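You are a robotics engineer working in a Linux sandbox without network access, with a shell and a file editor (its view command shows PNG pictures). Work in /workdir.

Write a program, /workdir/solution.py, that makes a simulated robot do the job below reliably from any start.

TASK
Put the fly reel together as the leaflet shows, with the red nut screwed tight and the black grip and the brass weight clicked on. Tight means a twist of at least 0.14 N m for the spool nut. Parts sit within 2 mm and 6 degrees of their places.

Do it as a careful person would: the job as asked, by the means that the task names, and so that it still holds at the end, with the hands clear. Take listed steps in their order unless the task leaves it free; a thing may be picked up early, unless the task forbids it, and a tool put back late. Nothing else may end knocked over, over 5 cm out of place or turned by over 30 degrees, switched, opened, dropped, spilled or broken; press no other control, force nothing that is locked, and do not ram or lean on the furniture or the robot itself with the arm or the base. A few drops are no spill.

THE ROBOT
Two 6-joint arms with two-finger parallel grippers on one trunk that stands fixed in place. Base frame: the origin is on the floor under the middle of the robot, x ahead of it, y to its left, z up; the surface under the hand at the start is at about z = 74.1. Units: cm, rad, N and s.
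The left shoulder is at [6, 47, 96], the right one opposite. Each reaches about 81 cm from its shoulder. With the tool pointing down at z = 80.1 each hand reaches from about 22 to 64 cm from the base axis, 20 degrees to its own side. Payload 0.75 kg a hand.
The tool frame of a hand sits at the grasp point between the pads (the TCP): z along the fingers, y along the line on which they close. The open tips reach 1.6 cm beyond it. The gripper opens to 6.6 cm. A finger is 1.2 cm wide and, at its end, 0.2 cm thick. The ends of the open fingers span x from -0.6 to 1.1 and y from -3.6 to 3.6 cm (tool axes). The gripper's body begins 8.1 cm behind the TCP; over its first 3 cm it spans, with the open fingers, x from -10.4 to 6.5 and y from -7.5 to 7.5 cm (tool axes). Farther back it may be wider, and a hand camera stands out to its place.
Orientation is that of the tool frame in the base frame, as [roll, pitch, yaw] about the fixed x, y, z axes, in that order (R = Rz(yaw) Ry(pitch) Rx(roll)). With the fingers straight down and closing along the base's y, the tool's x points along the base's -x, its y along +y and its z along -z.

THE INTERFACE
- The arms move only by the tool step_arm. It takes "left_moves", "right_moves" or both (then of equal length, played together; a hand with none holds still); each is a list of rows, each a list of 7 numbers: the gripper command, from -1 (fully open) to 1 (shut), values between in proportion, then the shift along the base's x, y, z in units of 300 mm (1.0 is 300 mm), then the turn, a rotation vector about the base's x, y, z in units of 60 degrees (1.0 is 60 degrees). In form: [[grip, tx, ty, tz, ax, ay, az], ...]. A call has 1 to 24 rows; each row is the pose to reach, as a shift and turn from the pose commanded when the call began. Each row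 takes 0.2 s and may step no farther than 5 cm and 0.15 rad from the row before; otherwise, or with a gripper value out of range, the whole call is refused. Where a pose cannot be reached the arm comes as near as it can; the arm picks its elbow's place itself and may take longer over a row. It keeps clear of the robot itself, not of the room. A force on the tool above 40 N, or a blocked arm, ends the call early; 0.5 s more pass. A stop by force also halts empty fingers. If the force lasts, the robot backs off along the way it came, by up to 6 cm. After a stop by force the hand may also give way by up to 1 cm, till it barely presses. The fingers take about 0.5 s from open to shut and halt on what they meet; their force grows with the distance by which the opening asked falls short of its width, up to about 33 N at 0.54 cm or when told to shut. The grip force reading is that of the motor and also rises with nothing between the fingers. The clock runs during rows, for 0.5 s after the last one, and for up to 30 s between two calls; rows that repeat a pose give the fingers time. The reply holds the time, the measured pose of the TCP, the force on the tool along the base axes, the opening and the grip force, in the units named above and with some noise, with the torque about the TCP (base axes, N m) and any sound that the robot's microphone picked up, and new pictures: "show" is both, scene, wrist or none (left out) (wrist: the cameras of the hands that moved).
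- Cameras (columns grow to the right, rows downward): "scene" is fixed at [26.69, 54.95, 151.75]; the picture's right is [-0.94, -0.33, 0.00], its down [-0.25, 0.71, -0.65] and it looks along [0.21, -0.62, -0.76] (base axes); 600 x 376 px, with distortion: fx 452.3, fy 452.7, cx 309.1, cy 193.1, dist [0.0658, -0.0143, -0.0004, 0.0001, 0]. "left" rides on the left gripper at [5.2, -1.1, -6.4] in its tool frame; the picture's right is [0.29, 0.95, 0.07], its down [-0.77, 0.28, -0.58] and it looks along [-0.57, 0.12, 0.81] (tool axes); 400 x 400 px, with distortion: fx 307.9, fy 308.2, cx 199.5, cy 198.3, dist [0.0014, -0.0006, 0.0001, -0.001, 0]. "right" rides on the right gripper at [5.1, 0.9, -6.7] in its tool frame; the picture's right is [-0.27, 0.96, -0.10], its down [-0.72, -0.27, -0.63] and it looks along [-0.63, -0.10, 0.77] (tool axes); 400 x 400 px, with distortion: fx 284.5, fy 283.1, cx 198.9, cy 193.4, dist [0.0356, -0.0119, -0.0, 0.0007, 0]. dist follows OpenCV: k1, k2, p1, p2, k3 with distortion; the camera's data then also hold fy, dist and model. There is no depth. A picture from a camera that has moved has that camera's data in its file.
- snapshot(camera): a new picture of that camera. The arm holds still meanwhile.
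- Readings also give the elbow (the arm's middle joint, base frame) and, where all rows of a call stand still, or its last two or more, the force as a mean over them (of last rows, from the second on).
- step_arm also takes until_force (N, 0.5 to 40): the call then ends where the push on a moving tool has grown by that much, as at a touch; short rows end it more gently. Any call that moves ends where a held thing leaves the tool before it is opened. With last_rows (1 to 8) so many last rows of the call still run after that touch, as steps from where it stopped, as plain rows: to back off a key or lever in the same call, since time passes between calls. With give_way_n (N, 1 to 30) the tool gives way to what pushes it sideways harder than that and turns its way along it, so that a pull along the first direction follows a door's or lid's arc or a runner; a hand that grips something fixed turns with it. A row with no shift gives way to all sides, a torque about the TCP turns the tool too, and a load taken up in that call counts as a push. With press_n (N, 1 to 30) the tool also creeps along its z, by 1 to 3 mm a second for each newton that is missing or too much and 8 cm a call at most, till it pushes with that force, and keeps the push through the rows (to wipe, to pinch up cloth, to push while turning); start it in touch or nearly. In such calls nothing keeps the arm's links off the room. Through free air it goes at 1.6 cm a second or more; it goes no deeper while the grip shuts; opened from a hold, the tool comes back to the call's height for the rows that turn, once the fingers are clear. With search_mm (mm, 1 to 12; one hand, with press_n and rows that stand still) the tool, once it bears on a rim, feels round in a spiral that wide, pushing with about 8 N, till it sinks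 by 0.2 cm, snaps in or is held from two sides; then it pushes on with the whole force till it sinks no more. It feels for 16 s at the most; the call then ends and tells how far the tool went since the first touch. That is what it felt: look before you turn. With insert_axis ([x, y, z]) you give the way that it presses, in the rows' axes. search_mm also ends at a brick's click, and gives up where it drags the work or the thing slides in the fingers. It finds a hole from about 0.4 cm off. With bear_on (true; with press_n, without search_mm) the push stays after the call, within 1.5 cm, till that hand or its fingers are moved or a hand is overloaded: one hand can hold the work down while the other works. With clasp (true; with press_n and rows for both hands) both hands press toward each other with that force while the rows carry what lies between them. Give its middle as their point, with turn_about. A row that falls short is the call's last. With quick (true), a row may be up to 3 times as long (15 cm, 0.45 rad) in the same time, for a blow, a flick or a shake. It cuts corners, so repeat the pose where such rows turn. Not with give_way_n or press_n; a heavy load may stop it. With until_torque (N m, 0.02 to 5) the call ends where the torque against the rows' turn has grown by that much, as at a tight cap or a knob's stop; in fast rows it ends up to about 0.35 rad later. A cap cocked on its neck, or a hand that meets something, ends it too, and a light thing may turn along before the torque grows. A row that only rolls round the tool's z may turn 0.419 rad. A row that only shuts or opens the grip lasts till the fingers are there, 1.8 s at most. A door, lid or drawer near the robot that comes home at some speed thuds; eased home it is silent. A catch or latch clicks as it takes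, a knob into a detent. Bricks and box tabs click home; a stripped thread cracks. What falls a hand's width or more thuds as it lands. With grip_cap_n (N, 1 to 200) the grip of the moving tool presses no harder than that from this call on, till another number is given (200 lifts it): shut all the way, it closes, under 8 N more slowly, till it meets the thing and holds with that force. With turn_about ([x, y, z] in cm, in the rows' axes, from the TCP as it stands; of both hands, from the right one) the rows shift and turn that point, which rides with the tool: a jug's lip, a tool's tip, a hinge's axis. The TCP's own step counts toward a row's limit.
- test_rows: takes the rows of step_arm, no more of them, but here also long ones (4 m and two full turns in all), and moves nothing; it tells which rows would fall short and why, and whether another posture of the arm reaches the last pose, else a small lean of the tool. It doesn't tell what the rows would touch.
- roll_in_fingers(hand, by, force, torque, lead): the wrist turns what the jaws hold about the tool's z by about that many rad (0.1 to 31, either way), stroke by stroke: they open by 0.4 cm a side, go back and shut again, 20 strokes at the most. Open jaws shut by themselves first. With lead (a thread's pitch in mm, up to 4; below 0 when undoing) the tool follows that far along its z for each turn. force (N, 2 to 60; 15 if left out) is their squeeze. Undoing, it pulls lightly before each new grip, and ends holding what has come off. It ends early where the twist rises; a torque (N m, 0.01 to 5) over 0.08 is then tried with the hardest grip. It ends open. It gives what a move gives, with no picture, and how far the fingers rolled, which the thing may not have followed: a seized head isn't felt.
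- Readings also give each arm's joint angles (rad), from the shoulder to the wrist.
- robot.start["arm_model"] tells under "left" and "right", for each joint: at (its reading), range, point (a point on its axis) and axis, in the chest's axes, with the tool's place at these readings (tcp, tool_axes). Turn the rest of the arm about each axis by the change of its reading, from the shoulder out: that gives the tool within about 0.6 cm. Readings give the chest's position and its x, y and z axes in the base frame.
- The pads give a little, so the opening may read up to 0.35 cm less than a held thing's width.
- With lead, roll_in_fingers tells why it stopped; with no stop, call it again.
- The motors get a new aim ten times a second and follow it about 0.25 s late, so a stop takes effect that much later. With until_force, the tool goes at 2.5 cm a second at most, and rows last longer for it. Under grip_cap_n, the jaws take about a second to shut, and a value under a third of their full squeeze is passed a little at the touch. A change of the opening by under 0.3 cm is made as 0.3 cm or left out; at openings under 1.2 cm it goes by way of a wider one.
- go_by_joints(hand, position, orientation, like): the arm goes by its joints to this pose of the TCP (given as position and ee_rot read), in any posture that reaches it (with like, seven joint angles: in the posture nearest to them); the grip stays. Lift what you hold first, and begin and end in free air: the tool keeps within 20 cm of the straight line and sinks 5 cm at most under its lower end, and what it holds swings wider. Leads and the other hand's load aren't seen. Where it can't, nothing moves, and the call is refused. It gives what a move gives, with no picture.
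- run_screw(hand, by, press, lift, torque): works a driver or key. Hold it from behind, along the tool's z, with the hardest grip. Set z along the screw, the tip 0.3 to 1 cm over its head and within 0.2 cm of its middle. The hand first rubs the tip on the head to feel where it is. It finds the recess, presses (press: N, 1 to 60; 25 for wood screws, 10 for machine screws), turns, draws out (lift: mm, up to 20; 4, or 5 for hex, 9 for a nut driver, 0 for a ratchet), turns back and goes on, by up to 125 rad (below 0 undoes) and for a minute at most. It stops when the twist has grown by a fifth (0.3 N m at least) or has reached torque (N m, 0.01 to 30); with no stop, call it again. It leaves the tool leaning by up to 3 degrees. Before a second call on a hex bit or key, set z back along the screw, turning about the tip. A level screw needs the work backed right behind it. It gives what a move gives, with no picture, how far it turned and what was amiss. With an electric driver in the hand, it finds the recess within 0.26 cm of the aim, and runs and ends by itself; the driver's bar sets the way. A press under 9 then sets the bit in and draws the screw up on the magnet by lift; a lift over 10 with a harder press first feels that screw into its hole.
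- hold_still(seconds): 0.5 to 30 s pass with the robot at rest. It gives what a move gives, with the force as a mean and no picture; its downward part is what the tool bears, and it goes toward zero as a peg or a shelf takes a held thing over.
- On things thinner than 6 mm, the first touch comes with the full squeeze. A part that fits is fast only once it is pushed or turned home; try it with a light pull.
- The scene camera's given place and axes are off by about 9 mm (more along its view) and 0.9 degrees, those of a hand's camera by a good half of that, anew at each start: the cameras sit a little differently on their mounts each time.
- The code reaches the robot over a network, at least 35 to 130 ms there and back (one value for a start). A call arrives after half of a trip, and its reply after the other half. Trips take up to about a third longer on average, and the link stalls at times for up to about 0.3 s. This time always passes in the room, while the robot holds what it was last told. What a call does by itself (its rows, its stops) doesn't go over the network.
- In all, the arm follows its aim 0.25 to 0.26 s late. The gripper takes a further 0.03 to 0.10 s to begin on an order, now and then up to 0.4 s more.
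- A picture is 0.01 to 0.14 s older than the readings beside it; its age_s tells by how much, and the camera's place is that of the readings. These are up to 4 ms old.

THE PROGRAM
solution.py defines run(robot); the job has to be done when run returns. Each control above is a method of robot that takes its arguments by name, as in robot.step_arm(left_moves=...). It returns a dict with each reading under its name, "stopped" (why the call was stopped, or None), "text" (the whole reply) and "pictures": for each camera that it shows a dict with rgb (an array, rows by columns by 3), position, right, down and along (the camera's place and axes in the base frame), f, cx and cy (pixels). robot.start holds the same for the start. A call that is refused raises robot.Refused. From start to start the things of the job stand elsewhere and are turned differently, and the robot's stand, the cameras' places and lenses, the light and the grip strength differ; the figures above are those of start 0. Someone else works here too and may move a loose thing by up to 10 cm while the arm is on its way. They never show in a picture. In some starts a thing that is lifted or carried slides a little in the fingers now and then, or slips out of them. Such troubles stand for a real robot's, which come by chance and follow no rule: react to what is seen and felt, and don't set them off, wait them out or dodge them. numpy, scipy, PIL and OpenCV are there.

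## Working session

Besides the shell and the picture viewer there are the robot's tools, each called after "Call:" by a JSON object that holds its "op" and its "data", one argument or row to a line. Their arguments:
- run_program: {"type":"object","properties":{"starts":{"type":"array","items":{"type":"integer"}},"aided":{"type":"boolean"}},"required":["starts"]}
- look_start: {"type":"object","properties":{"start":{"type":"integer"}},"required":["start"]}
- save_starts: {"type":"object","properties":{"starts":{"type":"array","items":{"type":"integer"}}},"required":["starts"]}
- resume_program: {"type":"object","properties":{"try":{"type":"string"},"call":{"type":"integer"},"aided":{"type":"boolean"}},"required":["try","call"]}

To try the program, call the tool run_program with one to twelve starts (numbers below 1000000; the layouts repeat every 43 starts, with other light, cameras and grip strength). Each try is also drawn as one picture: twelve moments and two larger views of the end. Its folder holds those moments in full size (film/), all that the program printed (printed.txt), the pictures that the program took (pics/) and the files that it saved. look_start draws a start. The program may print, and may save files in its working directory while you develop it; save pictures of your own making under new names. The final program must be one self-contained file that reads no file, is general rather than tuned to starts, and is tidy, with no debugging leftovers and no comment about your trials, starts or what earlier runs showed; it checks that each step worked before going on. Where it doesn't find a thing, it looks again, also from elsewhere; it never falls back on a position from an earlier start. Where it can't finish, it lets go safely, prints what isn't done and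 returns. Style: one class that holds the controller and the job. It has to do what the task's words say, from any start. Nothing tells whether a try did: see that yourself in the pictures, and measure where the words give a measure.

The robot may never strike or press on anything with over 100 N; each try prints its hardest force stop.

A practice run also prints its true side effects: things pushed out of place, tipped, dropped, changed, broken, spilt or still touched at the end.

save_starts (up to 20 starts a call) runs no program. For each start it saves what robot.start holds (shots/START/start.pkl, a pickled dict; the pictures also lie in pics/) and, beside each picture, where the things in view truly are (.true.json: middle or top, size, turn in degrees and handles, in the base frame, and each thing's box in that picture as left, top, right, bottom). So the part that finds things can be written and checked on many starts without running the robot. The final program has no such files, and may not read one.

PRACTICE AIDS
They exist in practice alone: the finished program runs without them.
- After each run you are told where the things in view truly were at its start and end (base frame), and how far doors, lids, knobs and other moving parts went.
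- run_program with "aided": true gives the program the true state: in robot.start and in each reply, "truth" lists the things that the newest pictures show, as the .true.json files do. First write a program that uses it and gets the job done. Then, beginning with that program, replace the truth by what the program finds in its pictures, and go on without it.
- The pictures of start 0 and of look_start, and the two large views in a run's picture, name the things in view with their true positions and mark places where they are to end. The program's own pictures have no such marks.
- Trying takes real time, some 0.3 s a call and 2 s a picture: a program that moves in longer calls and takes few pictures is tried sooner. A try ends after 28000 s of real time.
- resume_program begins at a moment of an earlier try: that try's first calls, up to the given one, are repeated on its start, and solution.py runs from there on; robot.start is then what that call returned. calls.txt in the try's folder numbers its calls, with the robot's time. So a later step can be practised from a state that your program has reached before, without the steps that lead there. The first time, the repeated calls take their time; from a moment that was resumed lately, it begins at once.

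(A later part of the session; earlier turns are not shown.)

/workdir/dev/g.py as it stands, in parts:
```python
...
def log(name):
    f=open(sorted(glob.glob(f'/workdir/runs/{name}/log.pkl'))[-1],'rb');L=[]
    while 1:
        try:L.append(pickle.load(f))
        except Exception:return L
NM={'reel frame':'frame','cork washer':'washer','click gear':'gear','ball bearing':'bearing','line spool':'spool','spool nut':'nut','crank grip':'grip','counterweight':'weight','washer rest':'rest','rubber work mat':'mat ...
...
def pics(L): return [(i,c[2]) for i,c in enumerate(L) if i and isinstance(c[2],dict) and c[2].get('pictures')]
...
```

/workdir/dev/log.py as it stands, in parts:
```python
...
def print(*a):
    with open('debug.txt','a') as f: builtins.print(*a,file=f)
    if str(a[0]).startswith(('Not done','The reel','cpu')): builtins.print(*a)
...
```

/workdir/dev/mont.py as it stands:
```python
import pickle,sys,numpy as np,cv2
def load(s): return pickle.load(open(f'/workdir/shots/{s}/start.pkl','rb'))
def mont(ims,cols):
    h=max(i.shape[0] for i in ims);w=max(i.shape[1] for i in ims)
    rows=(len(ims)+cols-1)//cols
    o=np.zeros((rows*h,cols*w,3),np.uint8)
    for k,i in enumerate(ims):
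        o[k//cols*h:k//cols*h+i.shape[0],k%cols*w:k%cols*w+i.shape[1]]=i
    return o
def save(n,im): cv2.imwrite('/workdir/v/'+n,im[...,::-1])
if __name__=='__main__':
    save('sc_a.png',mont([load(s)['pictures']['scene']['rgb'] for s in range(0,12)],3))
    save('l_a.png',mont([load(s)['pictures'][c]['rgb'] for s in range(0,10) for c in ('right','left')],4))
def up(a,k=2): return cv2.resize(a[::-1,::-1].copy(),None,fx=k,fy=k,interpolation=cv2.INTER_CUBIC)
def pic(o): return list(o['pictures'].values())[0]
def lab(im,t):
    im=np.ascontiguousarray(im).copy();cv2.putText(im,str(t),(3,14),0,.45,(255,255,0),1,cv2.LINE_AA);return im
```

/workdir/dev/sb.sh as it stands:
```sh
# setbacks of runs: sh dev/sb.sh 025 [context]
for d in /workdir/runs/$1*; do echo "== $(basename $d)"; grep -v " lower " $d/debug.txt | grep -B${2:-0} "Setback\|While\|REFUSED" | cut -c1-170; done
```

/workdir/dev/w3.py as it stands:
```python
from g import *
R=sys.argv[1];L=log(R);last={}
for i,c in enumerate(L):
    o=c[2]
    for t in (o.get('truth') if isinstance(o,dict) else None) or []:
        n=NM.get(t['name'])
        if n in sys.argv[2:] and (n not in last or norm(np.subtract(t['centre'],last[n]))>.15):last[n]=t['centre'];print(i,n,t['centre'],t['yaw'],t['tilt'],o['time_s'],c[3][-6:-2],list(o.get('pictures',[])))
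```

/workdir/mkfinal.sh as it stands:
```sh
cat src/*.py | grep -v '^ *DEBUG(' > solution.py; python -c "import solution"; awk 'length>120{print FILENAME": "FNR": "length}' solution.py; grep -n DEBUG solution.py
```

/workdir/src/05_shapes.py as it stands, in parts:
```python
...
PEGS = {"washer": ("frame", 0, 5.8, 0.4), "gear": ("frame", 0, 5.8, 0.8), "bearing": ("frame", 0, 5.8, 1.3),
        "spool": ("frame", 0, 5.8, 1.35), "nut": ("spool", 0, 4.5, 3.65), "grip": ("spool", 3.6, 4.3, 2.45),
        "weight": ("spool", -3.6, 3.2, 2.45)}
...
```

Call:
{"op": "run_program", "data": {
  "starts": [430,434,438,442,446,450,454,458,462,466],
  "aided": true
}}

```text
start 430: the program ran to its end; ended at 1112 s after 548 calls; force stops 0; side effects: none; picture: runs/035_start430/film.png
truly, at the start (base frame, cm): reel frame middle [44.9, 1.4, 76.6], turned -84.0 degrees; cork washer middle [35.3, 19.2, 75.4], turned 86.0 degrees; click gear middle [42.1, 19.8, 75.5], turned -71.0 degrees; ball bearing middle [44.4, 25.9, 74.3], turned -127.0 degrees; line spool middle [53.2, -19.7, 75.8], turned 49.0 degrees; spool nut middle [56.0, -7.2, 74.4], turned 98.0 degrees; crank grip middle [39.0, -25.0, 74.6], turned -121.0 degrees; counterweight middle [34.7, -24.5, 74.3], turned 35.0 degrees; rubber work mat middle [43.6, 1.3, 73.6], turned -84.0 degrees; washer rest middle [41.7, 20.2, 74.5], turned 96.0 degrees
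truly, at the end (base frame, cm): reel frame middle [38.3, -8.3, 76.6], turned -105.0 degrees; cork washer middle [37.5, -8.0, 74.3], turned 7.0 degrees; click gear middle [37.5, -8.0, 74.8], turned -137.0 degrees; ball bearing middle [37.5, -8.0, 75.6], turned -128.0 degrees; line spool middle [37.6, -8.0, 77.2], turned -104.0 degrees; spool nut middle [37.5, -8.1, 79.5], turned 123.0 degrees; crank grip middle [36.7, -11.5, 78.9], turned -140.0 degrees; counterweight middle [38.5, -4.5, 78.1], turned -12.0 degrees; washer rest middle [41.7, 20.2, 74.5], turned 96.0 degrees
The reel is put together.
cpu 110 calls 548

start 434: the program ran to its end; ended at 1056 s after 531 calls; force stops 0; side effects: none; picture: runs/035_start434/film.png
truly, at the start (base frame, cm): reel frame middle [45.2, -10.5, 76.7], turned -94.0 degrees; cork washer middle [37.0, 10.7, 75.5], turned -90.0 degrees; click gear middle [43.2, 8.7, 75.6], turned 75.0 degrees; ball bearing middle [46.1, 14.9, 74.4], turned 66.0 degrees; line spool middle [43.8, -30.6, 75.9], turned -124.0 degrees; spool nut middle [48.4, -22.3, 74.5], turned -151.0 degrees; crank grip middle [35.9, -9.8, 74.6], turned -102.0 degrees; counterweight middle [27.5, -18.4, 74.1], turned 45.0 degrees; washer rest middle [43.2, 8.7, 74.6], turned 72.0 degrees; rubber work mat middle [44.0, -10.5, 73.7], turned -94.0 degrees
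truly, at the end (base frame, cm): reel frame middle [45.8, -12.1, 76.7], turned -98.0 degrees; line spool middle [45.0, -12.1, 77.3], turned -97.0 degrees; spool nut middle [45.0, -12.0, 79.6], turned 69.0 degrees; crank grip middle [44.6, -15.6, 79.0], turned -180.0 degrees; counterweight middle [45.5, -8.5, 78.2], turned 45.0 degrees; rubber work mat middle [44.0, -10.5, 73.7], turned -94.0 degrees; washer rest middle [43.1, 8.6, 74.6], turned 73.0 degrees
The reel is put together.
cpu 110 calls 531

start 438: the program ran to its end; ended at 1049 s after 545 calls; force stops 0; side effects: none; picture: runs/035_start438/film.png
truly, at the start (base frame, cm): reel frame middle [43.7, -9.5, 77.8], turned -101.0 degrees; cork washer middle [41.8, 14.3, 76.6], turned -111.0 degrees; click gear middle [47.3, 10.8, 76.6], turned -116.0 degrees; ball bearing middle [39.4, 5.7, 75.5], turned -91.0 degrees; line spool middle [45.9, -31.3, 77.0], turned 28.0 degrees; spool nut middle [44.8, -23.4, 75.6], turned -57.0 degrees; crank grip middle [40.4, -25.1, 75.7], turned -168.0 degrees; counterweight middle [27.4, -29.4, 75.5], turned 54.0 degrees; rubber work mat middle [42.4, -9.3, 74.7], turned -101.0 degrees; washer rest middle [47.3, 10.8, 75.6], turned 60.0 degrees; fly reel leaflet middle [73.4, -14.1, 87.8], turned -95.0 degrees
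truly, at the end (base frame, cm): reel frame middle [36.6, -5.9, 77.8], turned -111.0 degrees; cork washer middle [35.9, -5.7, 75.4], turned -170.0 degrees; click gear middle [35.9, -5.7, 75.9], turned -159.0 degrees; ball bearing middle [35.9, -5.7, 76.7], turned -107.0 degrees; line spool middle [35.9, -5.7, 78.3], turned -111.0 degrees; spool nut middle [35.9, -5.7, 80.6], turned 165.0 degrees; crank grip middle [34.6, -9.1, 80.1], turned 168.0 degrees; washer rest middle [47.3, 10.8, 75.6], turned 60.0 degrees; rubber work mat middle [42.4, -9.3, 74.7], turned -101.0 degrees
The reel is put together.
cpu 103 calls 545

start 442: the program ran to its end; ended at 1162 s after 592 calls; force stops 0; side effects: none; picture: runs/035_start442/film.png
truly, at the start (base frame, cm): reel frame middle [44.9, -16.5, 76.5], turned -78.0 degrees; cork washer middle [33.1, 3.8, 75.3], turned -115.0 degrees; click gear middle [39.7, 4.2, 75.3], turned 81.0 degrees; ball bearing middle [44.5, 17.1, 73.9], turned 71.0 degrees; line spool middle [54.9, -33.5, 75.7], turned 88.0 degrees; spool nut middle [35.1, -16.9, 74.3], turned 147.0 degrees; crank grip middle [31.2, -13.5, 74.4], turned 1.0 degrees; counterweight middle [46.7, -42.0, 74.2], turned -178.0 degrees; washer rest middle [39.7, 4.2, 74.3], turned 92.0 degrees; rubber work mat middle [43.7, -16.8, 73.4], turned -78.0 degrees
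truly, at the end (base frame, cm): reel frame middle [46.5, -16.8, 76.5], turned -84.0 degrees; ball bearing middle [45.8, -16.9, 75.5], turned 80.0 degrees; line spool middle [45.8, -16.9, 77.1], turned -83.0 degrees; spool nut middle [45.8, -16.9, 79.3], turned 170.0 degrees; crank grip middle [46.2, -20.5, 78.8], turned 172.0 degrees; counterweight middle [45.3, -13.3, 78.0], turned -156.0 degrees; rubber work mat middle [43.7, -16.8, 73.4], turned -78.0 degrees
The reel is put together.
cpu 125 calls 592

start 446: the program ran to its end; ended at 1371 s after 682 calls; force stops 0; side effects: none; picture: runs/035_start446/film.png
truly, at the start (base frame, cm): reel frame middle [46.0, 3.6, 77.4], turned -87.0 degrees; cork washer middle [35.3, 21.2, 76.2], turned -90.0 degrees; click gear middle [42.1, 20.5, 76.2], turned -94.0 degrees; ball bearing middle [32.7, -5.7, 75.1], turned -34.0 degrees; line spool middle [47.7, -24.7, 76.5], turned -116.0 degrees; spool nut middle [32.6, -9.3, 75.2], turned -128.0 degrees; crank grip middle [54.8, 0.8, 75.3], turned 166.0 degrees; counterweight middle [57.3, -11.8, 75.1], turned 45.0 degrees; washer rest middle [41.9, 20.6, 75.2], turned 83.0 degrees; rubber work mat middle [44.8, 3.5, 74.3], turned -87.0 degrees
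truly, at the end (base frame, cm): reel frame middle [39.0, 5.9, 77.4], turned -106.0 degrees; line spool middle [38.2, 6.2, 77.9], turned -105.0 degrees; spool nut middle [38.3, 6.2, 80.2], turned -31.0 degrees; crank grip middle [37.3, 2.7, 79.7], turned -127.0 degrees; counterweight middle [39.2, 9.7, 78.8], turned 86.0 degrees; washer rest middle [41.9, 20.6, 75.2], turned 83.0 degrees
The reel is put together.
cpu 136 calls 682

start 450: the program ran to its end; ended at 1123 s after 567 calls; force stops 0; side effects: none; picture: runs/035_start450/film.png
truly, at the start (base frame, cm): reel frame middle [42.6, -4.7, 76.6], turned -92.0 degrees; cork washer middle [36.9, 13.8, 75.4], turned -104.0 degrees; click gear middle [44.2, 12.9, 75.5], turned -94.0 degrees; ball bearing middle [50.6, 6.2, 74.3], turned 2.0 degrees; line spool middle [46.6, -26.7, 75.8], turned -13.0 degrees; spool nut middle [38.3, -28.6, 74.4], turned 96.0 degrees; crank grip middle [29.2, -30.9, 74.5], turned -68.0 degrees; counterweight middle [57.7, -7.0, 74.0], turned 110.0 degrees; washer rest middle [43.9, 13.0, 74.5], turned 85.0 degrees; rubber work mat middle [41.3, -4.7, 73.6], turned -92.0 degrees; fly reel leaflet middle [71.8, -4.1, 86.7], turned -91.0 degrees
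truly, at the end (base frame, cm): reel frame middle [34.7, -3.9, 76.6], turned -106.0 degrees; ball bearing middle [34.0, -3.7, 75.6], turned -13.0 degrees; line spool middle [34.0, -3.6, 77.2], turned -106.0 degrees; spool nut middle [34.0, -3.7, 79.5], turned 3.0 degrees; crank grip middle [32.9, -7.1, 78.9], turned -14.0 degrees; counterweight middle [35.0, -0.2, 78.1], turned -133.0 degrees; washer rest middle [43.9, 13.0, 74.5], turned 85.0 degrees
The reel is put together.
cpu 99 calls 567

start 454: the program ran to its end; ended at 1566 s after 566 calls; force stops 0; side effects: none; picture: runs/035_start454/film.png
truly, at the start (base frame, cm): reel frame middle [29.7, -7.5, 76.4], turned -103.0 degrees; cork washer middle [27.7, 10.8, 75.1], turned -95.0 degrees; click gear middle [34.6, 9.8, 75.2], turned 82.0 degrees; ball bearing middle [26.8, 20.1, 74.0], turned -116.0 degrees; line spool middle [28.7, -25.5, 75.5], turned -85.0 degrees; crank grip middle [36.7, -25.0, 74.3], turned 154.0 degrees; rubber work mat middle [28.5, -7.2, 73.3], turned -103.0 degrees; washer rest middle [34.1, 9.7, 74.2], turned 85.0 degrees; fly reel leaflet middle [59.4, -21.7, 86.4], turned -103.0 degrees
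truly, at the end (base frame, cm): reel frame middle [29.8, -7.6, 76.4], turned -103.0 degrees; line spool middle [29.0, -7.5, 76.9], turned -106.0 degrees; crank grip middle [35.6, -17.8, 74.3], turned 70.0 degrees; fly reel leaflet middle [59.4, -21.7, 86.4], turned -103.0 degrees; washer rest middle [34.1, 9.7, 74.2], turned 85.0 degrees; rubber work mat middle [28.5, -7.2, 73.3], turned -103.0 degrees
Not done: nut, grip, weight
cpu 377 calls 566

start 458: the program ran to its end; ended at 1190 s after 594 calls; force stops 0; side effects: none; picture: runs/035_start458/film.png
truly, at the start (base frame, cm): reel frame middle [41.4, -3.0, 77.4], turned -85.0 degrees; cork washer middle [32.1, 15.9, 76.2], turned 105.0 degrees; click gear middle [38.7, 15.8, 76.2], turned 101.0 degrees; ball bearing middle [45.5, 16.6, 75.7], turned -141.0 degrees; line spool middle [48.2, -18.2, 76.6], turned -82.0 degrees; spool nut middle [54.7, -19.9, 75.2], turned 83.0 degrees; crank grip middle [32.1, -16.8, 75.3], turned -14.0 degrees; counterweight middle [38.4, -16.9, 75.1], turned -43.0 degrees; rubber work mat middle [40.1, -3.1, 74.3], turned -85.0 degrees; washer rest middle [38.8, 15.5, 75.2], turned 87.0 degrees
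truly, at the end (base frame, cm): reel frame middle [34.0, -3.4, 77.4], turned -104.0 degrees; cork washer middle [33.3, -3.2, 75.0], turned 90.0 degrees; click gear middle [33.3, -3.2, 75.5], turned 87.0 degrees; ball bearing middle [33.3, -3.2, 76.3], turned -143.0 degrees; line spool middle [33.3, -3.2, 77.9], turned -104.0 degrees; spool nut middle [33.3, -3.2, 80.2], turned 3.0 degrees; crank grip middle [32.4, -6.7, 79.6], turned 142.0 degrees; counterweight middle [34.2, 0.2, 78.9], turned -98.0 degrees; washer rest middle [38.8, 15.5, 75.2], turned 87.0 degrees; fly reel leaflet middle [65.9, 16.4, 87.4], turned -92.0 degrees
The reel is put together.
cpu 139 calls 594

start 462: the program ran to its end; ended at 1178 s after 588 calls; force stops 0; side effects: none; picture: runs/035_start462/film.png
truly, at the start (base frame, cm): reel frame middle [42.8, -10.7, 77.3], turned -83.0 degrees; cork washer middle [32.8, 8.9, 76.1], turned 79.0 degrees; click gear middle [39.3, 9.5, 76.1], turned -82.0 degrees; ball bearing middle [45.6, 4.0, 75.0], turned 152.0 degrees; line spool middle [38.4, -42.0, 76.4], turned 114.0 degrees; spool nut middle [33.0, -24.5, 75.1], turned 88.0 degrees; crank grip middle [50.4, 4.3, 75.2], turned -91.0 degrees; counterweight middle [54.2, -3.1, 74.9], turned -26.0 degrees; washer rest middle [39.1, 9.5, 75.1], turned 96.0 degrees; rubber work mat middle [41.6, -10.9, 74.2], turned -83.0 degrees; fly reel leaflet middle [72.8, -12.8, 87.4], turned -72.0 degrees
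truly, at the end (base frame, cm): reel frame middle [42.5, -12.0, 77.3], turned -89.0 degrees; line spool middle [41.8, -12.1, 77.9], turned -88.0 degrees; spool nut middle [41.8, -12.0, 80.1], turned -32.0 degrees; crank grip middle [42.0, -15.6, 79.6], turned 74.0 degrees; counterweight middle [41.7, -8.5, 78.7], turned -13.0 degrees; rubber work mat middle [41.6, -10.9, 74.2], turned -83.0 degrees; washer rest middle [39.1, 9.5, 75.1], turned 96.0 degrees
The reel is put together.
cpu 121 calls 588

start 466: the program ran to its end; ended at 1077 s after 534 calls; force stops 0; side effects: none; picture: runs/035_start466/film.png
truly, at the start (base frame, cm): reel frame middle [37.9, -3.9, 76.8], turned -93.0 degrees; cork washer middle [32.1, 18.3, 75.6], turned -115.0 degrees; click gear middle [38.3, 16.2, 75.7], turned 75.0 degrees; ball bearing middle [41.7, 21.4, 74.5], turned 8.0 degrees; line spool middle [35.9, -20.4, 76.0], turned -161.0 degrees; spool nut middle [24.6, -11.9, 74.6], turned 151.0 degrees; crank grip middle [47.9, -19.6, 74.7], turned 63.0 degrees; counterweight middle [23.4, -33.5, 74.2], turned 176.0 degrees; washer rest middle [38.1, 16.4, 74.7], turned 76.0 degrees; rubber work mat middle [36.7, -3.9, 73.8], turned -93.0 degrees; fly reel leaflet middle [67.4, -19.4, 86.9], turned -83.0 degrees
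truly, at the end (base frame, cm): reel frame middle [30.5, -2.1, 76.8], turned -101.0 degrees; line spool middle [29.8, -2.0, 77.4], turned -102.0 degrees; spool nut middle [29.8, -2.0, 79.7], turned 41.0 degrees; crank grip middle [29.0, -5.5, 79.1], turned -156.0 degrees; counterweight middle [30.5, 1.5, 78.3], turned -179.0 degrees; washer rest middle [38.1, 16.4, 74.7], turned 76.0 degrees; fly reel leaflet middle [67.4, -19.4, 86.9], turned -83.0 degrees
The reel is put together.
cpu 132 calls 534
```

```bash
cd /workdir && sh mkfinal.sh; sh dev/sb.sh 035 | grep -v "^--" | uniq -c; cd dev; python w3.py 035_start454 nut weight; python w3.py 031_start24 frame nut weight | head -3;  grep -v " lower " ../runs/035_start454/debug.txt | grep " nut\| weight" | uniq | head -24 | cut -c1-190
```

```text
      1 == 035_start430
      1 == 035_start434
      1 == 035_start438
      1 == 035_start442
      1 == 035_start446
      2 Setback: the grip does not go onto its peg.
      1 == 035_start450
      1 == 035_start454
      6 Setback: the nut is nowhere to be seen.
      1 == 035_start458
      1 == 035_start462
      1 Setback: the bearing is not where it was.
      1 == 035_start466
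      1 Setback: the right arm stopped (stopped in row 6 (right hand): the held thing left the tool; the commanded pose is now the measured one).
9 weight [17.4, -11.3, 74.0] -81.0 0 15.7 ['survey', 'scan', 'look_from', 'travel'] ['left']
29 nut [14.1, -22.7, 74.1] 114.0 0 70.1 ['attempt', 'survey', 'look_from', 'travel'] ['right']
0 frame [41.8, 11.3, 78.0] -103.0 0 0.0 [] ['scene', 'right', 'left']
0 nut [26.2, -3.9, 75.8] 114.0 0 0.0 [] ['scene', 'right', 'left']
0 weight [29.5, 7.5, 75.7] -81.0 0 0.0 [] ['scene', 'right', 'left']
48 nut [[-0.11, -0.11, 42.13, 6.94, 73.7, 1.0], [0.07, -0.38, 68.2, -15.53, 75.39, 1.0], [-0.08, -0.37, 68.81, -15.64, 74.66, 1.0]]
48 weight [[0.17, 0.5, 17.2, -11.26, 74.09, 1.0], [0.35, 0.31, 26.75, 20.1, 74.08, -1.0], [0.3, 0.27, 42.62, 6.52, 73.74, 1.0]]
48 nut [[-0.11, -0.11, 42.13, 6.94, 73.7, 1.0], [0.07, -0.38, 68.2, -15.53, 75.39, 1.0], [-0.08, -0.37, 68.81, -15.64, 74.66, 1.0]]
48 | TRUE nut [28.03 29.64 -0.4 ] tilt 0/0
48 weight [[0.17, 0.5, 17.2, -11.26, 74.09, 1.0], [0.35, 0.31, 26.75, 20.1, 74.08, -1.0], [0.25, 0.26, 43.13, 11.2, 73.77, 0.0]]
48 | TRUE weight [-0.2   0.04  0.09] tilt 0/0
229 ===== nut t 519.90 cpu 84.89
232 locate nut -0.08 | TRUE nut [27.57 29.41  0.42] tilt 89/0
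252 nut [[-0.07, -0.08, 25.84, 12.36, 74.26, 0.01], [-0.04, -0.12, 25.47, 8.14, 74.75, 0.0], [-0.1, -0.09, 25.65, 10.31, 74.51, 0.01]]
252 weight [[0.31, 0.27, 25.2, 12.86, 73.7, 1.0], [0.28, 0.29, 42.27, 6.51, 73.57, 1.0], [0.29, 0.28, 25.24, 12.9, 73.53, 0.0]]
252 nut [[-0.07, -0.08, 25.84, 12.36, 74.26, 0.01], [-0.04, -0.12, 25.47, 8.14, 74.75, 0.0], [-0.1, -0.09, 25.65, 10.31, 74.51, 0.01]]
252 | TRUE? nut [11.74 35.06  0.16] tilt 90/0
252 weight [[0.28, 0.29, 42.27, 6.51, 73.57, 1.0], [0.3, 0.21, 24.73, 8.0, 73.59, 1.0], [0.25, 0.22, 42.8, 11.2, 73.62, 0.0]]
252 | TRUE weight [24.87 17.81 -0.43] tilt 0/0
256 locate nut -0.08 | TRUE? nut [11.43 35.2  -0.25] tilt 0/0
260 nut [[-0.28, -0.27, 30.14, -10.33, 76.91, 1.0], [-0.25, -0.35, 26.96, -4.3, 77.5, 1.0], [-0.27, -0.34, 25.58, -7.28, 77.93, -0.01]]
260 | TRUE nut [16.04 12.37  2.81] tilt 0/0
262 locate nut -0.17 | TRUE? nut [16.04 12.36  3.08] tilt 90/0
Setback: the nut is nowhere to be seen.
269 gauge nut -0.58 [ 0.02 -0.09  0.71] [-0.38 -1.43] [ 0.32 -0.06  0.06] | TRUE? nut [14.37 15.23  5.7 ] tilt 1/0
288 nut [[0.21, -0.28, 68.78, -15.77, 74.86, 1.0], [0.01, -0.33, 69.05, -15.76, 74.59, 1.0]]
288 weight [[0.3, 0.26, 25.22, 12.83, 74.05, 1.0], [0.27, 0.27, 42.32, 6.54, 73.51, 1.0], [0.29, 0.24, 25.22, 12.85, 73.95, 1.0]]
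288 nut [[0.21, -0.28, 68.78, -15.77, 74.86, 1.0], [0.01, -0.33, 69.05, -15.76, 74.59, 1.0]]
288 | TRUE? nut [54.68  6.93  0.76] tilt 0/0
```

```bash
cd /workdir/dev; python - <<'E'
from g import *
L=log('035_start454');ims=[]
for i,o in pics(L):
    if any(NM.get(t['name'])=='nut' for t in o.get('truth') or []):ims.append(lab(pic(o)['rgb'],i));print(i,L[i][3][-6:-3],np.array(pic(o)['position']))
ims=ims[:2]+[lab(cv2.resize(L[0][2]['pictures']['scene']['rgb'][:,200:576],(400,400)),'scene')]
save('s.png',mont(ims,3))
E
grep -n "AREA =\|CELL =\|PARKED =" -A1 ../src/*.py
```

```text
29 ['attempt', 'survey', 'look_from'] [38.27 -2.28 92.8 ]
32 ['attempt', 'survey', 'look_from'] [30.8  -7.24 95.65]
47 ['attempt', 'survey', 'look_from'] [38.92  8.84 84.97]
146 ['locate', 'look_at', 'look_from'] [26.72 29.27 87.93]
170 ['gauge', 'look_at', 'look_from'] [28.29 -0.46 91.3 ]
173 ['attempt', 'fit', 'push_home'] [24.06 -9.63 87.62]
194 ['gauge', 'look_at', 'look_from'] [ 23.51 -10.16  91.65]
195 ['gauge', 'look_at', 'look_from'] [30.91 -6.47 92.69]
196 ['gauge', 'look_at', 'look_from'] [22.29  0.6  89.26]
197 ['locate', 'look_at', 'look_from'] [ 28.13 -18.17  95.52]
198 ['locate', 'look_at', 'look_from'] [ 18.66 -26.12  93.99]
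199 ['fit', 'put_on', 'fetch'] [ 25.66 -11.74  92.49]
200 ['put_on', 'fetch', 'pick'] [ 26.75 -30.45  89.71]
201 ['put_on', 'fetch', 'pick'] [ 26.78 -30.55  86.32]
202 ['put_on', 'fetch', 'pick'] [ 26.95 -30.45  83.98]
205 ['fit', 'put_on', 'fetch'] [ 25.83 -11.76  92.51]
206 ['put_on', 'thread', 'line_up'] [ 25.84 -11.6   90.45]
227 ['gauge', 'look_at', 'look_from'] [ 24.95 -13.36  98.47]
228 ['gauge', 'look_at', 'look_from'] [ 37.07 -12.57  97.62]
229 ['gauge', 'look_at', 'look_from'] [39.66 -1.12 95.6 ]
230 ['locate', 'look_at', 'look_from'] [43.7   6.2  91.02]
232 ['locate', 'look_at', 'look_from'] [40.19 -3.32 87.52]
258 ['search_reel', 'look_at', 'look_from'] [37.44  7.73 93.18]
317 ['search_reel', 'look_at', 'look_from'] [42.51  0.34 94.48]
318 ['locate', 'look_at', 'look_from'] [33.75 -5.37 92.58]
327 ['gauge', 'look_at', 'look_from'] [34.34 -5.09 96.12]
379 ['search_reel', 'look_at', 'look_from'] [33.61  7.66 94.38]
439 ['search_reel', 'look_at', 'look_from'] [43.1   6.76 90.53]
441 ['locate', 'look_at', 'look_from'] [32.71 -3.13 94.85]
442 ['locate', 'look_at', 'look_from'] [34.74  5.42 91.06]
446 ['find_reel', 'look_at', 'look_from'] [38.79 -0.48 93.25]
448 ['gauge', 'look_at', 'look_from'] [36.96  0.8  93.  ]
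../src/10_geometry.py:205:PARKED = {"left": pose(hand_turn(0, 0), (38, 40, 102)), "right": pose(hand_turn(0, 0), (38, -40, 102))}
../src/10_geometry.py:206:CELL = 0.125
../src/10_geometry.py:207:AREA = np.dstack(np.meshgrid(np.arange(14, 74, CELL), np.arange(-54, 50, CELL)))
../src/10_geometry.py-208-
```

View /workdir/v/s.png

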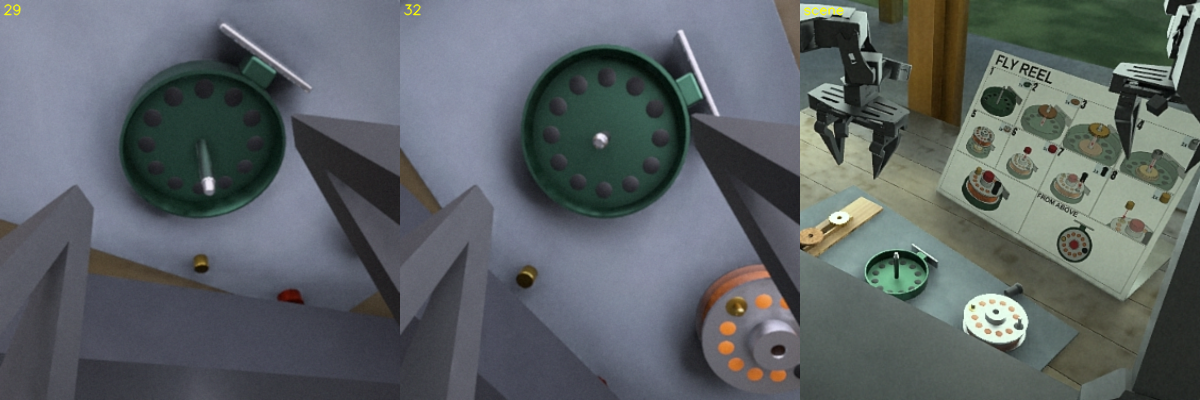

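View /workdir/runs/035_start454/film.png

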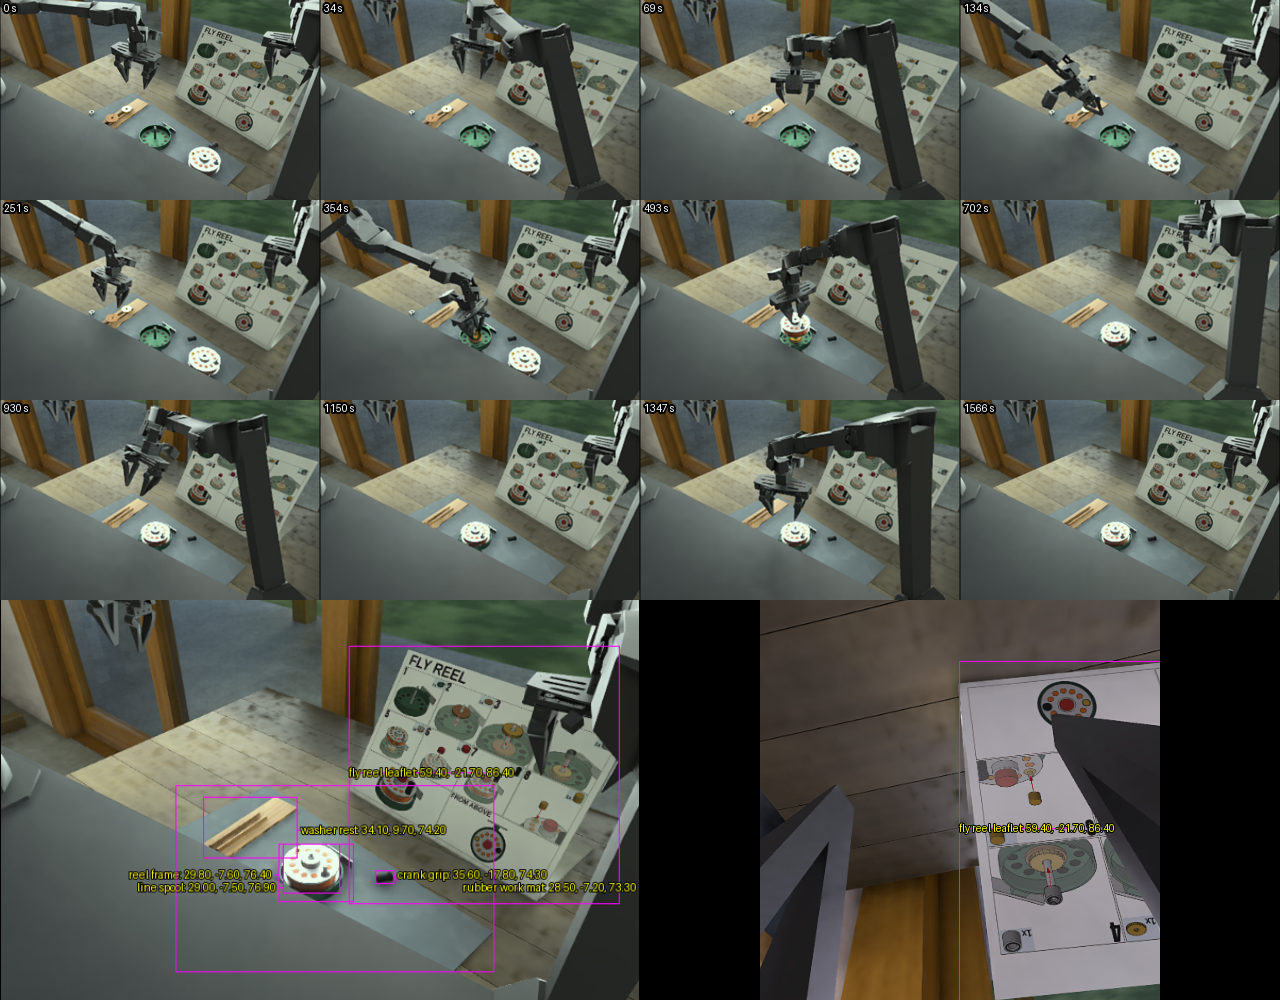

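Call:
{"op": "save_starts", "data": {
  "starts": [67,110,153,196,239,282,325,368,411,497,79,122,165,208,251,294,337,380,423,509]
}}

```text
shots/67: start.pkl, pics/000_scene.true.json, pics/000_right.true.json, pics/000_left.true.json
shots/110: start.pkl, pics/000_scene.true.json, pics/000_right.true.json, pics/000_left.true.json
shots/153: start.pkl, pics/000_scene.true.json, pics/000_right.true.json, pics/000_left.true.json
shots/196: start.pkl, pics/000_scene.true.json, pics/000_right.true.json, pics/000_left.true.json
shots/239: start.pkl, pics/000_scene.true.json, pics/000_right.true.json, pics/000_left.true.json
shots/282: start.pkl, pics/000_scene.true.json, pics/000_right.true.json, pics/000_left.true.json
shots/325: start.pkl, pics/000_scene.true.json, pics/000_right.true.json, pics/000_left.true.json
shots/368: start.pkl, pics/000_scene.true.json, pics/000_right.true.json, pics/000_left.true.json
shots/411: start.pkl, pics/000_scene.true.json, pics/000_right.true.json, pics/000_left.true.json
shots/497: start.pkl, pics/000_scene.true.json, pics/000_right.true.json, pics/000_left.true.json
shots/79: start.pkl, pics/000_scene.true.json, pics/000_right.true.json, pics/000_left.true.json
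shots/122: start.pkl, pics/000_scene.true.json, pics/000_right.true.json, pics/000_left.true.json
shots/165: start.pkl, pics/000_scene.true.json, pics/000_right.true.json, pics/000_left.true.json
shots/208: start.pkl, pics/000_scene.true.json, pics/000_right.true.json, pics/000_left.true.json
shots/251: start.pkl, pics/000_scene.true.json, pics/000_right.true.json, pics/000_left.true.json
shots/294: start.pkl, pics/000_scene.true.json, pics/000_right.true.json, pics/000_left.true.json
shots/337: start.pkl, pics/000_scene.true.json, pics/000_right.true.json, pics/000_left.true.json
shots/380: start.pkl, pics/000_scene.true.json, pics/000_right.true.json, pics/000_left.true.json
shots/423: start.pkl, pics/000_scene.true.json, pics/000_right.true.json, pics/000_left.true.json
shots/509: start.pkl, pics/000_scene.true.json, pics/000_right.true.json, pics/000_left.true.json
```

```bash
cd /workdir/dev; cat > st.py <<'E'
import glob,json,sys
D={}
for d in glob.glob('/workdir/shots/*/'):
    s=int(d.split('/')[-2]);T={}
    for f in glob.glob(d+'**/*.true.json',recursive=True):
        J=json.load(open(f))
        for t in (J if isinstance(J,list) else J.get('things',[])):T[t['name']]=t
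    D.setdefault(s%43,[]).append((s,T.get('reel frame',{}).get('centre',[0,0])[:2]))
for k in sorted(D):
    if len(D[k])>1 or len(sys.argv)>1:print(k,' '.join('%d:%.0f,%.0f'%(s,*c) for s,c in sorted(D[k])))
E
python st.py
```

```text
24 24:42,11 67:30,-8 110:30,-8 153:42,11 196:30,-8 239:30,-8 282:30,-8 325:35,-8 368:30,-8 411:42,11 497:35,-8
36 36:33,-3 79:48,0 122:38,-4 165:38,-4 208:33,-3 251:38,-4 294:48,0 337:43,-4 380:48,0 423:33,-3 509:48,0
```

Call:
{"op": "save_starts", "data": {
  "starts": [861,862,863,865,866,867,869,870,871,873,874,875,877,878,879,881,882,883,885,886]
}}

```text
shots/861: start.pkl, pics/000_scene.true.json, pics/000_right.true.json, pics/000_left.true.json
shots/862: start.pkl, pics/000_scene.true.json, pics/000_right.true.json, pics/000_left.true.json
shots/863: start.pkl, pics/000_scene.true.json, pics/000_right.true.json, pics/000_left.true.json
shots/865: start.pkl, pics/000_scene.true.json, pics/000_right.true.json, pics/000_left.true.json
shots/866: start.pkl, pics/000_scene.true.json, pics/000_right.true.json, pics/000_left.true.json
shots/867: start.pkl, pics/000_scene.true.json, pics/000_right.true.json, pics/000_left.true.json
shots/869: start.pkl, pics/000_scene.true.json, pics/000_right.true.json, pics/000_left.true.json
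shots/870: start.pkl, pics/000_scene.true.json, pics/000_right.true.json, pics/000_left.true.json
shots/871: start.pkl, pics/000_scene.true.json, pics/000_right.true.json, pics/000_left.true.json
shots/873: start.pkl, pics/000_scene.true.json, pics/000_right.true.json, pics/000_left.true.json
shots/874: start.pkl, pics/000_scene.true.json, pics/000_right.true.json, pics/000_left.true.json
shots/875: start.pkl, pics/000_scene.true.json, pics/000_right.true.json, pics/000_left.true.json
shots/877: start.pkl, pics/000_scene.true.json, pics/000_right.true.json, pics/000_left.true.json
shots/878: start.pkl, pics/000_scene.true.json, pics/000_right.true.json, pics/000_left.true.json
shots/879: start.pkl, pics/000_scene.true.json, pics/000_right.true.json, pics/000_left.true.json
shots/881: start.pkl, pics/000_scene.true.json, pics/000_right.true.json, pics/000_left.true.json
shots/882: start.pkl, pics/000_scene.true.json, pics/000_right.true.json, pics/000_left.true.json
shots/883: start.pkl, pics/000_scene.true.json, pics/000_right.true.json, pics/000_left.true.json
shots/885: start.pkl, pics/000_scene.true.json, pics/000_right.true.json, pics/000_left.true.json
shots/886: start.pkl, pics/000_scene.true.json, pics/000_right.true.json, pics/000_left.true.json
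```

Call:
{"op": "save_starts", "data": {
  "starts": [887,889,890,891,893,894,895,897,898,899,860,864,868,872,876,880,888,892,904,905]
}}

```text
shots/887: start.pkl, pics/000_scene.true.json, pics/000_right.true.json, pics/000_left.true.json
shots/889: start.pkl, pics/000_scene.true.json, pics/000_right.true.json, pics/000_left.true.json
shots/890: start.pkl, pics/000_scene.true.json, pics/000_right.true.json, pics/000_left.true.json
shots/891: start.pkl, pics/000_scene.true.json, pics/000_right.true.json, pics/000_left.true.json
shots/893: start.pkl, pics/000_scene.true.json, pics/000_right.true.json, pics/000_left.true.json
shots/894: start.pkl, pics/000_scene.true.json, pics/000_right.true.json, pics/000_left.true.json
shots/895: start.pkl, pics/000_scene.true.json, pics/000_right.true.json, pics/000_left.true.json
shots/897: start.pkl, pics/000_scene.true.json, pics/000_right.true.json, pics/000_left.true.json
shots/898: start.pkl, pics/000_scene.true.json, pics/000_right.true.json, pics/000_left.true.json
shots/899: start.pkl, pics/000_scene.true.json, pics/000_right.true.json, pics/000_left.true.json
shots/860: start.pkl, pics/000_scene.true.json, pics/000_right.true.json, pics/000_left.true.json
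shots/864: start.pkl, pics/000_scene.true.json, pics/000_right.true.json, pics/000_left.true.json
shots/868: start.pkl, pics/000_scene.true.json, pics/000_right.true.json, pics/000_left.true.json
shots/872: start.pkl, pics/000_scene.true.json, pics/000_right.true.json, pics/000_left.true.json
shots/876: start.pkl, pics/000_scene.true.json, pics/000_right.true.json, pics/000_left.true.json
shots/880: start.pkl, pics/000_scene.true.json, pics/000_right.true.json, pics/000_left.true.json
shots/888: start.pkl, pics/000_scene.true.json, pics/000_right.true.json, pics/000_left.true.json
shots/892: start.pkl, pics/000_scene.true.json, pics/000_right.true.json, pics/000_left.true.json
shots/904: start.pkl, pics/000_scene.true.json, pics/000_right.true.json, pics/000_left.true.json
shots/905: start.pkl, pics/000_scene.true.json, pics/000_right.true.json, pics/000_left.true.json
```

Call:
{"op": "save_starts", "data": {
  "starts": [906,908,909,910,912,913,914,916,917,918,920,921,922,924,925,926,928,929,930,932]
}}

```text
shots/906: start.pkl, pics/000_scene.true.json, pics/000_right.true.json, pics/000_left.true.json
shots/908: start.pkl, pics/000_scene.true.json, pics/000_right.true.json, pics/000_left.true.json
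shots/909: start.pkl, pics/000_scene.true.json, pics/000_right.true.json, pics/000_left.true.json
shots/910: start.pkl, pics/000_scene.true.json, pics/000_right.true.json, pics/000_left.true.json
shots/912: start.pkl, pics/000_scene.true.json, pics/000_right.true.json, pics/000_left.true.json
shots/913: start.pkl, pics/000_scene.true.json, pics/000_right.true.json, pics/000_left.true.json
shots/914: start.pkl, pics/000_scene.true.json, pics/000_right.true.json, pics/000_left.true.json
shots/916: start.pkl, pics/000_scene.true.json, pics/000_right.true.json, pics/000_left.true.json
shots/917: start.pkl, pics/000_scene.true.json, pics/000_right.true.json, pics/000_left.true.json
shots/918: start.pkl, pics/000_scene.true.json, pics/000_right.true.json, pics/000_left.true.json
shots/920: start.pkl, pics/000_scene.true.json, pics/000_right.true.json, pics/000_left.true.json
shots/921: start.pkl, pics/000_scene.true.json, pics/000_right.true.json, pics/000_left.true.json
shots/922: start.pkl, pics/000_scene.true.json, pics/000_right.true.json, pics/000_left.true.json
shots/924: start.pkl, pics/000_scene.true.json, pics/000_right.true.json, pics/000_left.true.json
shots/925: start.pkl, pics/000_scene.true.json, pics/000_right.true.json, pics/000_left.true.json
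shots/926: start.pkl, pics/000_scene.true.json, pics/000_right.true.json, pics/000_left.true.json
shots/928: start.pkl, pics/000_scene.true.json, pics/000_right.true.json, pics/000_left.true.json
shots/929: start.pkl, pics/000_scene.true.json, pics/000_right.true.json, pics/000_left.true.json
shots/930: start.pkl, pics/000_scene.true.json, pics/000_right.true.json, pics/000_left.true.json
shots/932: start.pkl, pics/000_scene.true.json, pics/000_right.true.json, pics/000_left.true.json
```

Call:
{"op": "save_starts", "data": {
  "starts": [933,934,936,937,938,940,941,942]
}}

```text
shots/933: start.pkl, pics/000_scene.true.json, pics/000_right.true.json, pics/000_left.true.json
shots/934: start.pkl, pics/000_scene.true.json, pics/000_right.true.json, pics/000_left.true.json
shots/936: start.pkl, pics/000_scene.true.json, pics/000_right.true.json, pics/000_left.true.json
shots/937: start.pkl, pics/000_scene.true.json, pics/000_right.true.json, pics/000_left.true.json
shots/938: start.pkl, pics/000_scene.true.json, pics/000_right.true.json, pics/000_left.true.json
shots/940: start.pkl, pics/000_scene.true.json, pics/000_right.true.json, pics/000_left.true.json
shots/941: start.pkl, pics/000_scene.true.json, pics/000_right.true.json, pics/000_left.true.json
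shots/942: start.pkl, pics/000_scene.true.json, pics/000_right.true.json, pics/000_left.true.json
```

```bash
cd /workdir/dev; python st.py | awk '{split($2,a,":");d=0;for(i=3;i<=NF;i++){split($i,b,":");if(b[2]!=a[2])d=1}; if(d)print; else same=same" "$1} END{print "same:"same}'
```

```text
2 2:42,1 862:47,6 905:47,6
4 4:45,-11 864:45,-10
5 5:36,-8 865:36,-8 908:41,-8
7 7:44,-3 867:44,-3 910:43,7
10 10:31,-24 870:26,-24 913:31,-24
13 13:41,-2 873:51,-2 916:46,3
17 17:36,3 877:52,-0 920:52,-0
21 21:49,-4 881:49,-4 924:40,-10
22 22:38,-2 882:38,-2 925:48,3
24 24:42,11 67:30,-8 110:30,-8 153:42,11 196:30,-8 239:30,-8 282:30,-8 325:35,-8 368:30,-8 411:42,11 497:35,-8
27 27:45,7 887:49,2 930:49,2
28 28:40,7 888:41,-3
30 30:38,-6 890:43,-6 933:42,4
35 35:52,-0 895:48,5 938:48,5
36 36:33,-3 79:48,0 122:38,-4 165:38,-4 208:33,-3 251:38,-4 294:48,0 337:43,-4 380:48,0 423:33,-3 509:48,0
37 37:48,2 897:42,7 940:48,2
38 38:54,2 898:44,2 941:49,7
39 39:39,0 899:34,-10 942:34,-10
same: 0 1 3 6 8 9 11 12 14 15 16 18 19 20 23 25 26 29 31 32 33 34
```

```bash
cd /workdir/dev; cat > st2.py <<'E'
from g import *
import json
D=pickle.load(open('scans.pkl','rb'));B={}
for s,L in D.items():
    T={}
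    for c in L[::-1]:
        for t in c[2].get('truth') or []:T[NM.get(t['name'],t['name'])]=np.array(t['centre'][:2])
    B[s%43]=T
rows=[]
for d in glob.glob('/workdir/shots/*/'):
    s=int(d.split('/')[-2]);T={}
    for f in glob.glob(d+'**/*.true.json',recursive=True):
        J=json.load(open(f))
        for t in (J if isinstance(J,list) else J.get('things',[])):T[NM.get(t['name'])]=np.array(t['centre'][:2])
    b=B[s%43];o=T['frame']-b['frame'];P={n:b[n]+o for n in ['frame',*PEGS] if n in b}
    rows.append((s,P))
print(len(rows))
for key,lim in (lambda p:p[0],23),(lambda p:-p[0],-61),(lambda p:-abs(p[1]),-43):
    seen={}
    for s,P in sorted(rows,key=lambda r:min(map(key,r[1].values()))):
        x=' '.join('%s %.1f,%.1f'%(n,*p) for n,p in P.items() if key(p)<lim)
        if x:seen.setdefault((s%43,round(P['frame'][0]),round(P['frame'][1]/3)),[x]).append(s)
    for k,v in seen.items():print(k[0],v)
    print()
E
python st2.py
```

```text
128
24 ['nut 14.1,-22.7 weight 17.4,-11.3', 239, 282, 196, 67, 368, 110]
36 ['nut 19.6,-11.4 weight 18.4,-33.0', 423, 36, 208]
24 ['nut 19.1,-23.2 weight 22.4,-11.8', 325, 497]
22 ['bearing 19.8,-1.8', 22, 882]
17 ['grip 20.8,1.0', 17]
30 ['bearing 21.4,2.0', 30]
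10 ['grip 21.8,3.4', 870]
1 ['weight 22.5,-26.9', 861, 904, 1]

27 ['weight 66.4,-9.1', 887, 930]
38 ['nut 65.4,-12.3', 38]
14 ['bearing 63.9,8.5', 14, 917, 874]
17 ['nut 63.5,-0.9 weight 63.7,-19.3', 877, 920]
7 ['nut 62.7,-12.2', 867, 7]
7 ['nut 61.9,-2.3', 910]
27 ['weight 61.7,-3.8', 27]
22 ['weight 61.6,1.9', 925]

21 ['nut 24.1,-44.0', 924]
```

```bash
cd /workdir/dev; sed -n '/===== grip/,/===== weight/p' ../runs/035_start446/debug.txt | grep "inspect\|Setb\|locate\|grasp\|move\|plan\|track spool" | cut -c1-185 | head -34
```

```text
451 locate grip 0.67 | TRUE grip [-0.11 -0.16 -0.22] tilt 85/85
451 plan grip inf left [56.69  0.64 74.95] [-0.98  0.2  -0.08] [36.22  2.78 81.92] [-0.  0. -1.]
451 move grip 11.96 left [54.87  1.02 76.34] [ 0.58 -0.12 -0.81] [48.58 27.78 76.53] [ 0.11  0.51 -0.85]
455 grasp grip 1.63 27.00
457 inspect grip [0.62 0.52 0.13 0.1 ] [-0.06 -0.09 -0.02] [-0.07  0.73 -0.12] | TRUE grip [-0.02 -0.21 -0.02] tilt 90/89
469 locate grip 0.69 | TRUE grip [-0.01 -0.2  -0.06] tilt 86/85
469 plan grip inf left [48.97 29.42 75.11] [-0.15 -0.99 -0.08] [36.45  2.45 81.92] [-0. -0. -1.]
469 move grip 2.54 left [48.89 28.89 76.37] [-0.11 -0.73 -0.67] [48.13 26.66 77.27] [ 0.25  0.56 -0.79]
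475 grasp grip 1.63 26.90
477 inspect grip [0.7  0.6  0.38 0.39] [-0.06  0.   -0.05] [0.22 0.03 0.17] | TRUE grip [-0.05 -0.12 -0.04] tilt 1/0
488 locate grip 0.54 | TRUE grip [-0.01 -0.17 -0.04] tilt 1/0
488 plan grip 0.74 left [48.36 27.2  77.69] [-0.   -0.01 -1.  ] [36.36  2.48 81.92] [-0. -0. -1.]
493 grasp grip 1.63 26.70
495 inspect grip [ 0.33  0.23 -0.03  0.07] [-0.01 -0.   -0.01] [-0.01  0.02  0.  ] | TRUE grip [ 0.07 -0.18 -0.12] tilt 0/9
495 track spool 0.80 [0.52] [ 0.06  0.   -0.06] | TRUE spool [ 0.02 -0.18 -0.14] tilt 0/0 dyaw -0
496 inspect grip [ 0.26  0.16 -0.01 -0.  ] [-0.02 -0.01 -0.01] [ 0.11  0.01 -0.  ] | TRUE grip [ 0.06 -0.16 -0.2 ] tilt 0/9
496 track spool 0.82 [0.43] [-0.15  0.05 -0.14] | TRUE spool [-0.13 -0.13 -0.28] tilt 0/0 dyaw -0
509 inspect grip [ 0.32  0.22 -0.02  0.  ] [-0.01 -0.   -0.01] [ 0.03  0.   -0.  ] | TRUE grip [ 0.14 -0.19 -0.22] tilt 0/9
509 track spool 0.85 [0.49] [0.19 0.03 0.17] | TRUE spool [-0.04 -0.1  -0.1 ] tilt 0/0 dyaw -0
510 inspect grip [ 0.32  0.22 -0.02 -0.01] [-0.02 -0.01 -0.01] [ 0.04 -0.   -0.  ] | TRUE grip [ 0.09 -0.18 -0.14] tilt 0/8
510 track spool 0.85 [0.48] [-0.01  0.03  0.03] | TRUE spool [-0.04 -0.07 -0.08] tilt 0/0 dyaw -0
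Setback: the grip does not go onto its peg.
528 inspect grip [0.35 0.25 0.08 0.01] [-0.01 -0.   -0.02] [ 0.03  0.02 -0.  ] | TRUE grip [ 0.08 -0.26 -0.14] tilt 1/8
540 track spool 0.85 [0.95 0.88] [-0.05 -0.02  0.01] | TRUE spool [-0.09 -0.2  -0.07] tilt 0/0 dyaw -0
542 locate grip 0.53 | TRUE grip [-0.06 -0.14 -0.06] tilt 1/0
542 plan grip 0.90 left [51.3  27.72 77.67] [ 0.   -0.01 -1.  ] [36.37  2.62 81.91] [ 0. -0. -1.]
547 grasp grip 1.63 26.90
549 inspect grip [ 0.29  0.19 -0.08 -0.01] [ 0.01 -0.    0.  ] [-0.04 -0.02  0.  ] | TRUE grip [ 0.16 -0.14 -0.18] tilt 1/10
549 track spool 0.82 [0.58] [ 0.03  0.02 -0.  ] | TRUE spool [-0.06 -0.18 -0.07] tilt 0/0 dyaw -0
550 inspect grip [0.31 0.2  0.07 0.05] [ 0.01 -0.01  0.  ] [-0.01 -0.02  0.  ] | TRUE grip [ 0.12 -0.16 -0.12] tilt 0/10
550 track spool 0.83 [0.5] [ 0.  0. -0.] | TRUE spool [-0.06 -0.18 -0.08] tilt 0/0 dyaw -0
563 inspect grip [0.32 0.22 0.06 0.02] [ 0.02 -0.    0.  ] [-0.06 -0.01  0.  ] | TRUE grip [ 0.14 -0.09 -0.17] tilt 0/10
563 track spool 0.84 [0.53] [ 0.03 -0.03  0.08] | TRUE spool [-0.03 -0.21  0.  ] tilt 1/1 dyaw 0
564 inspect grip [ 0.27  0.17  0.04 -0.03] [-0.   -0.01 -0.  ] [ 0.07 -0.02 -0.  ] | TRUE grip [ 0.1  -0.09 -0.19] tilt 0/10
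```

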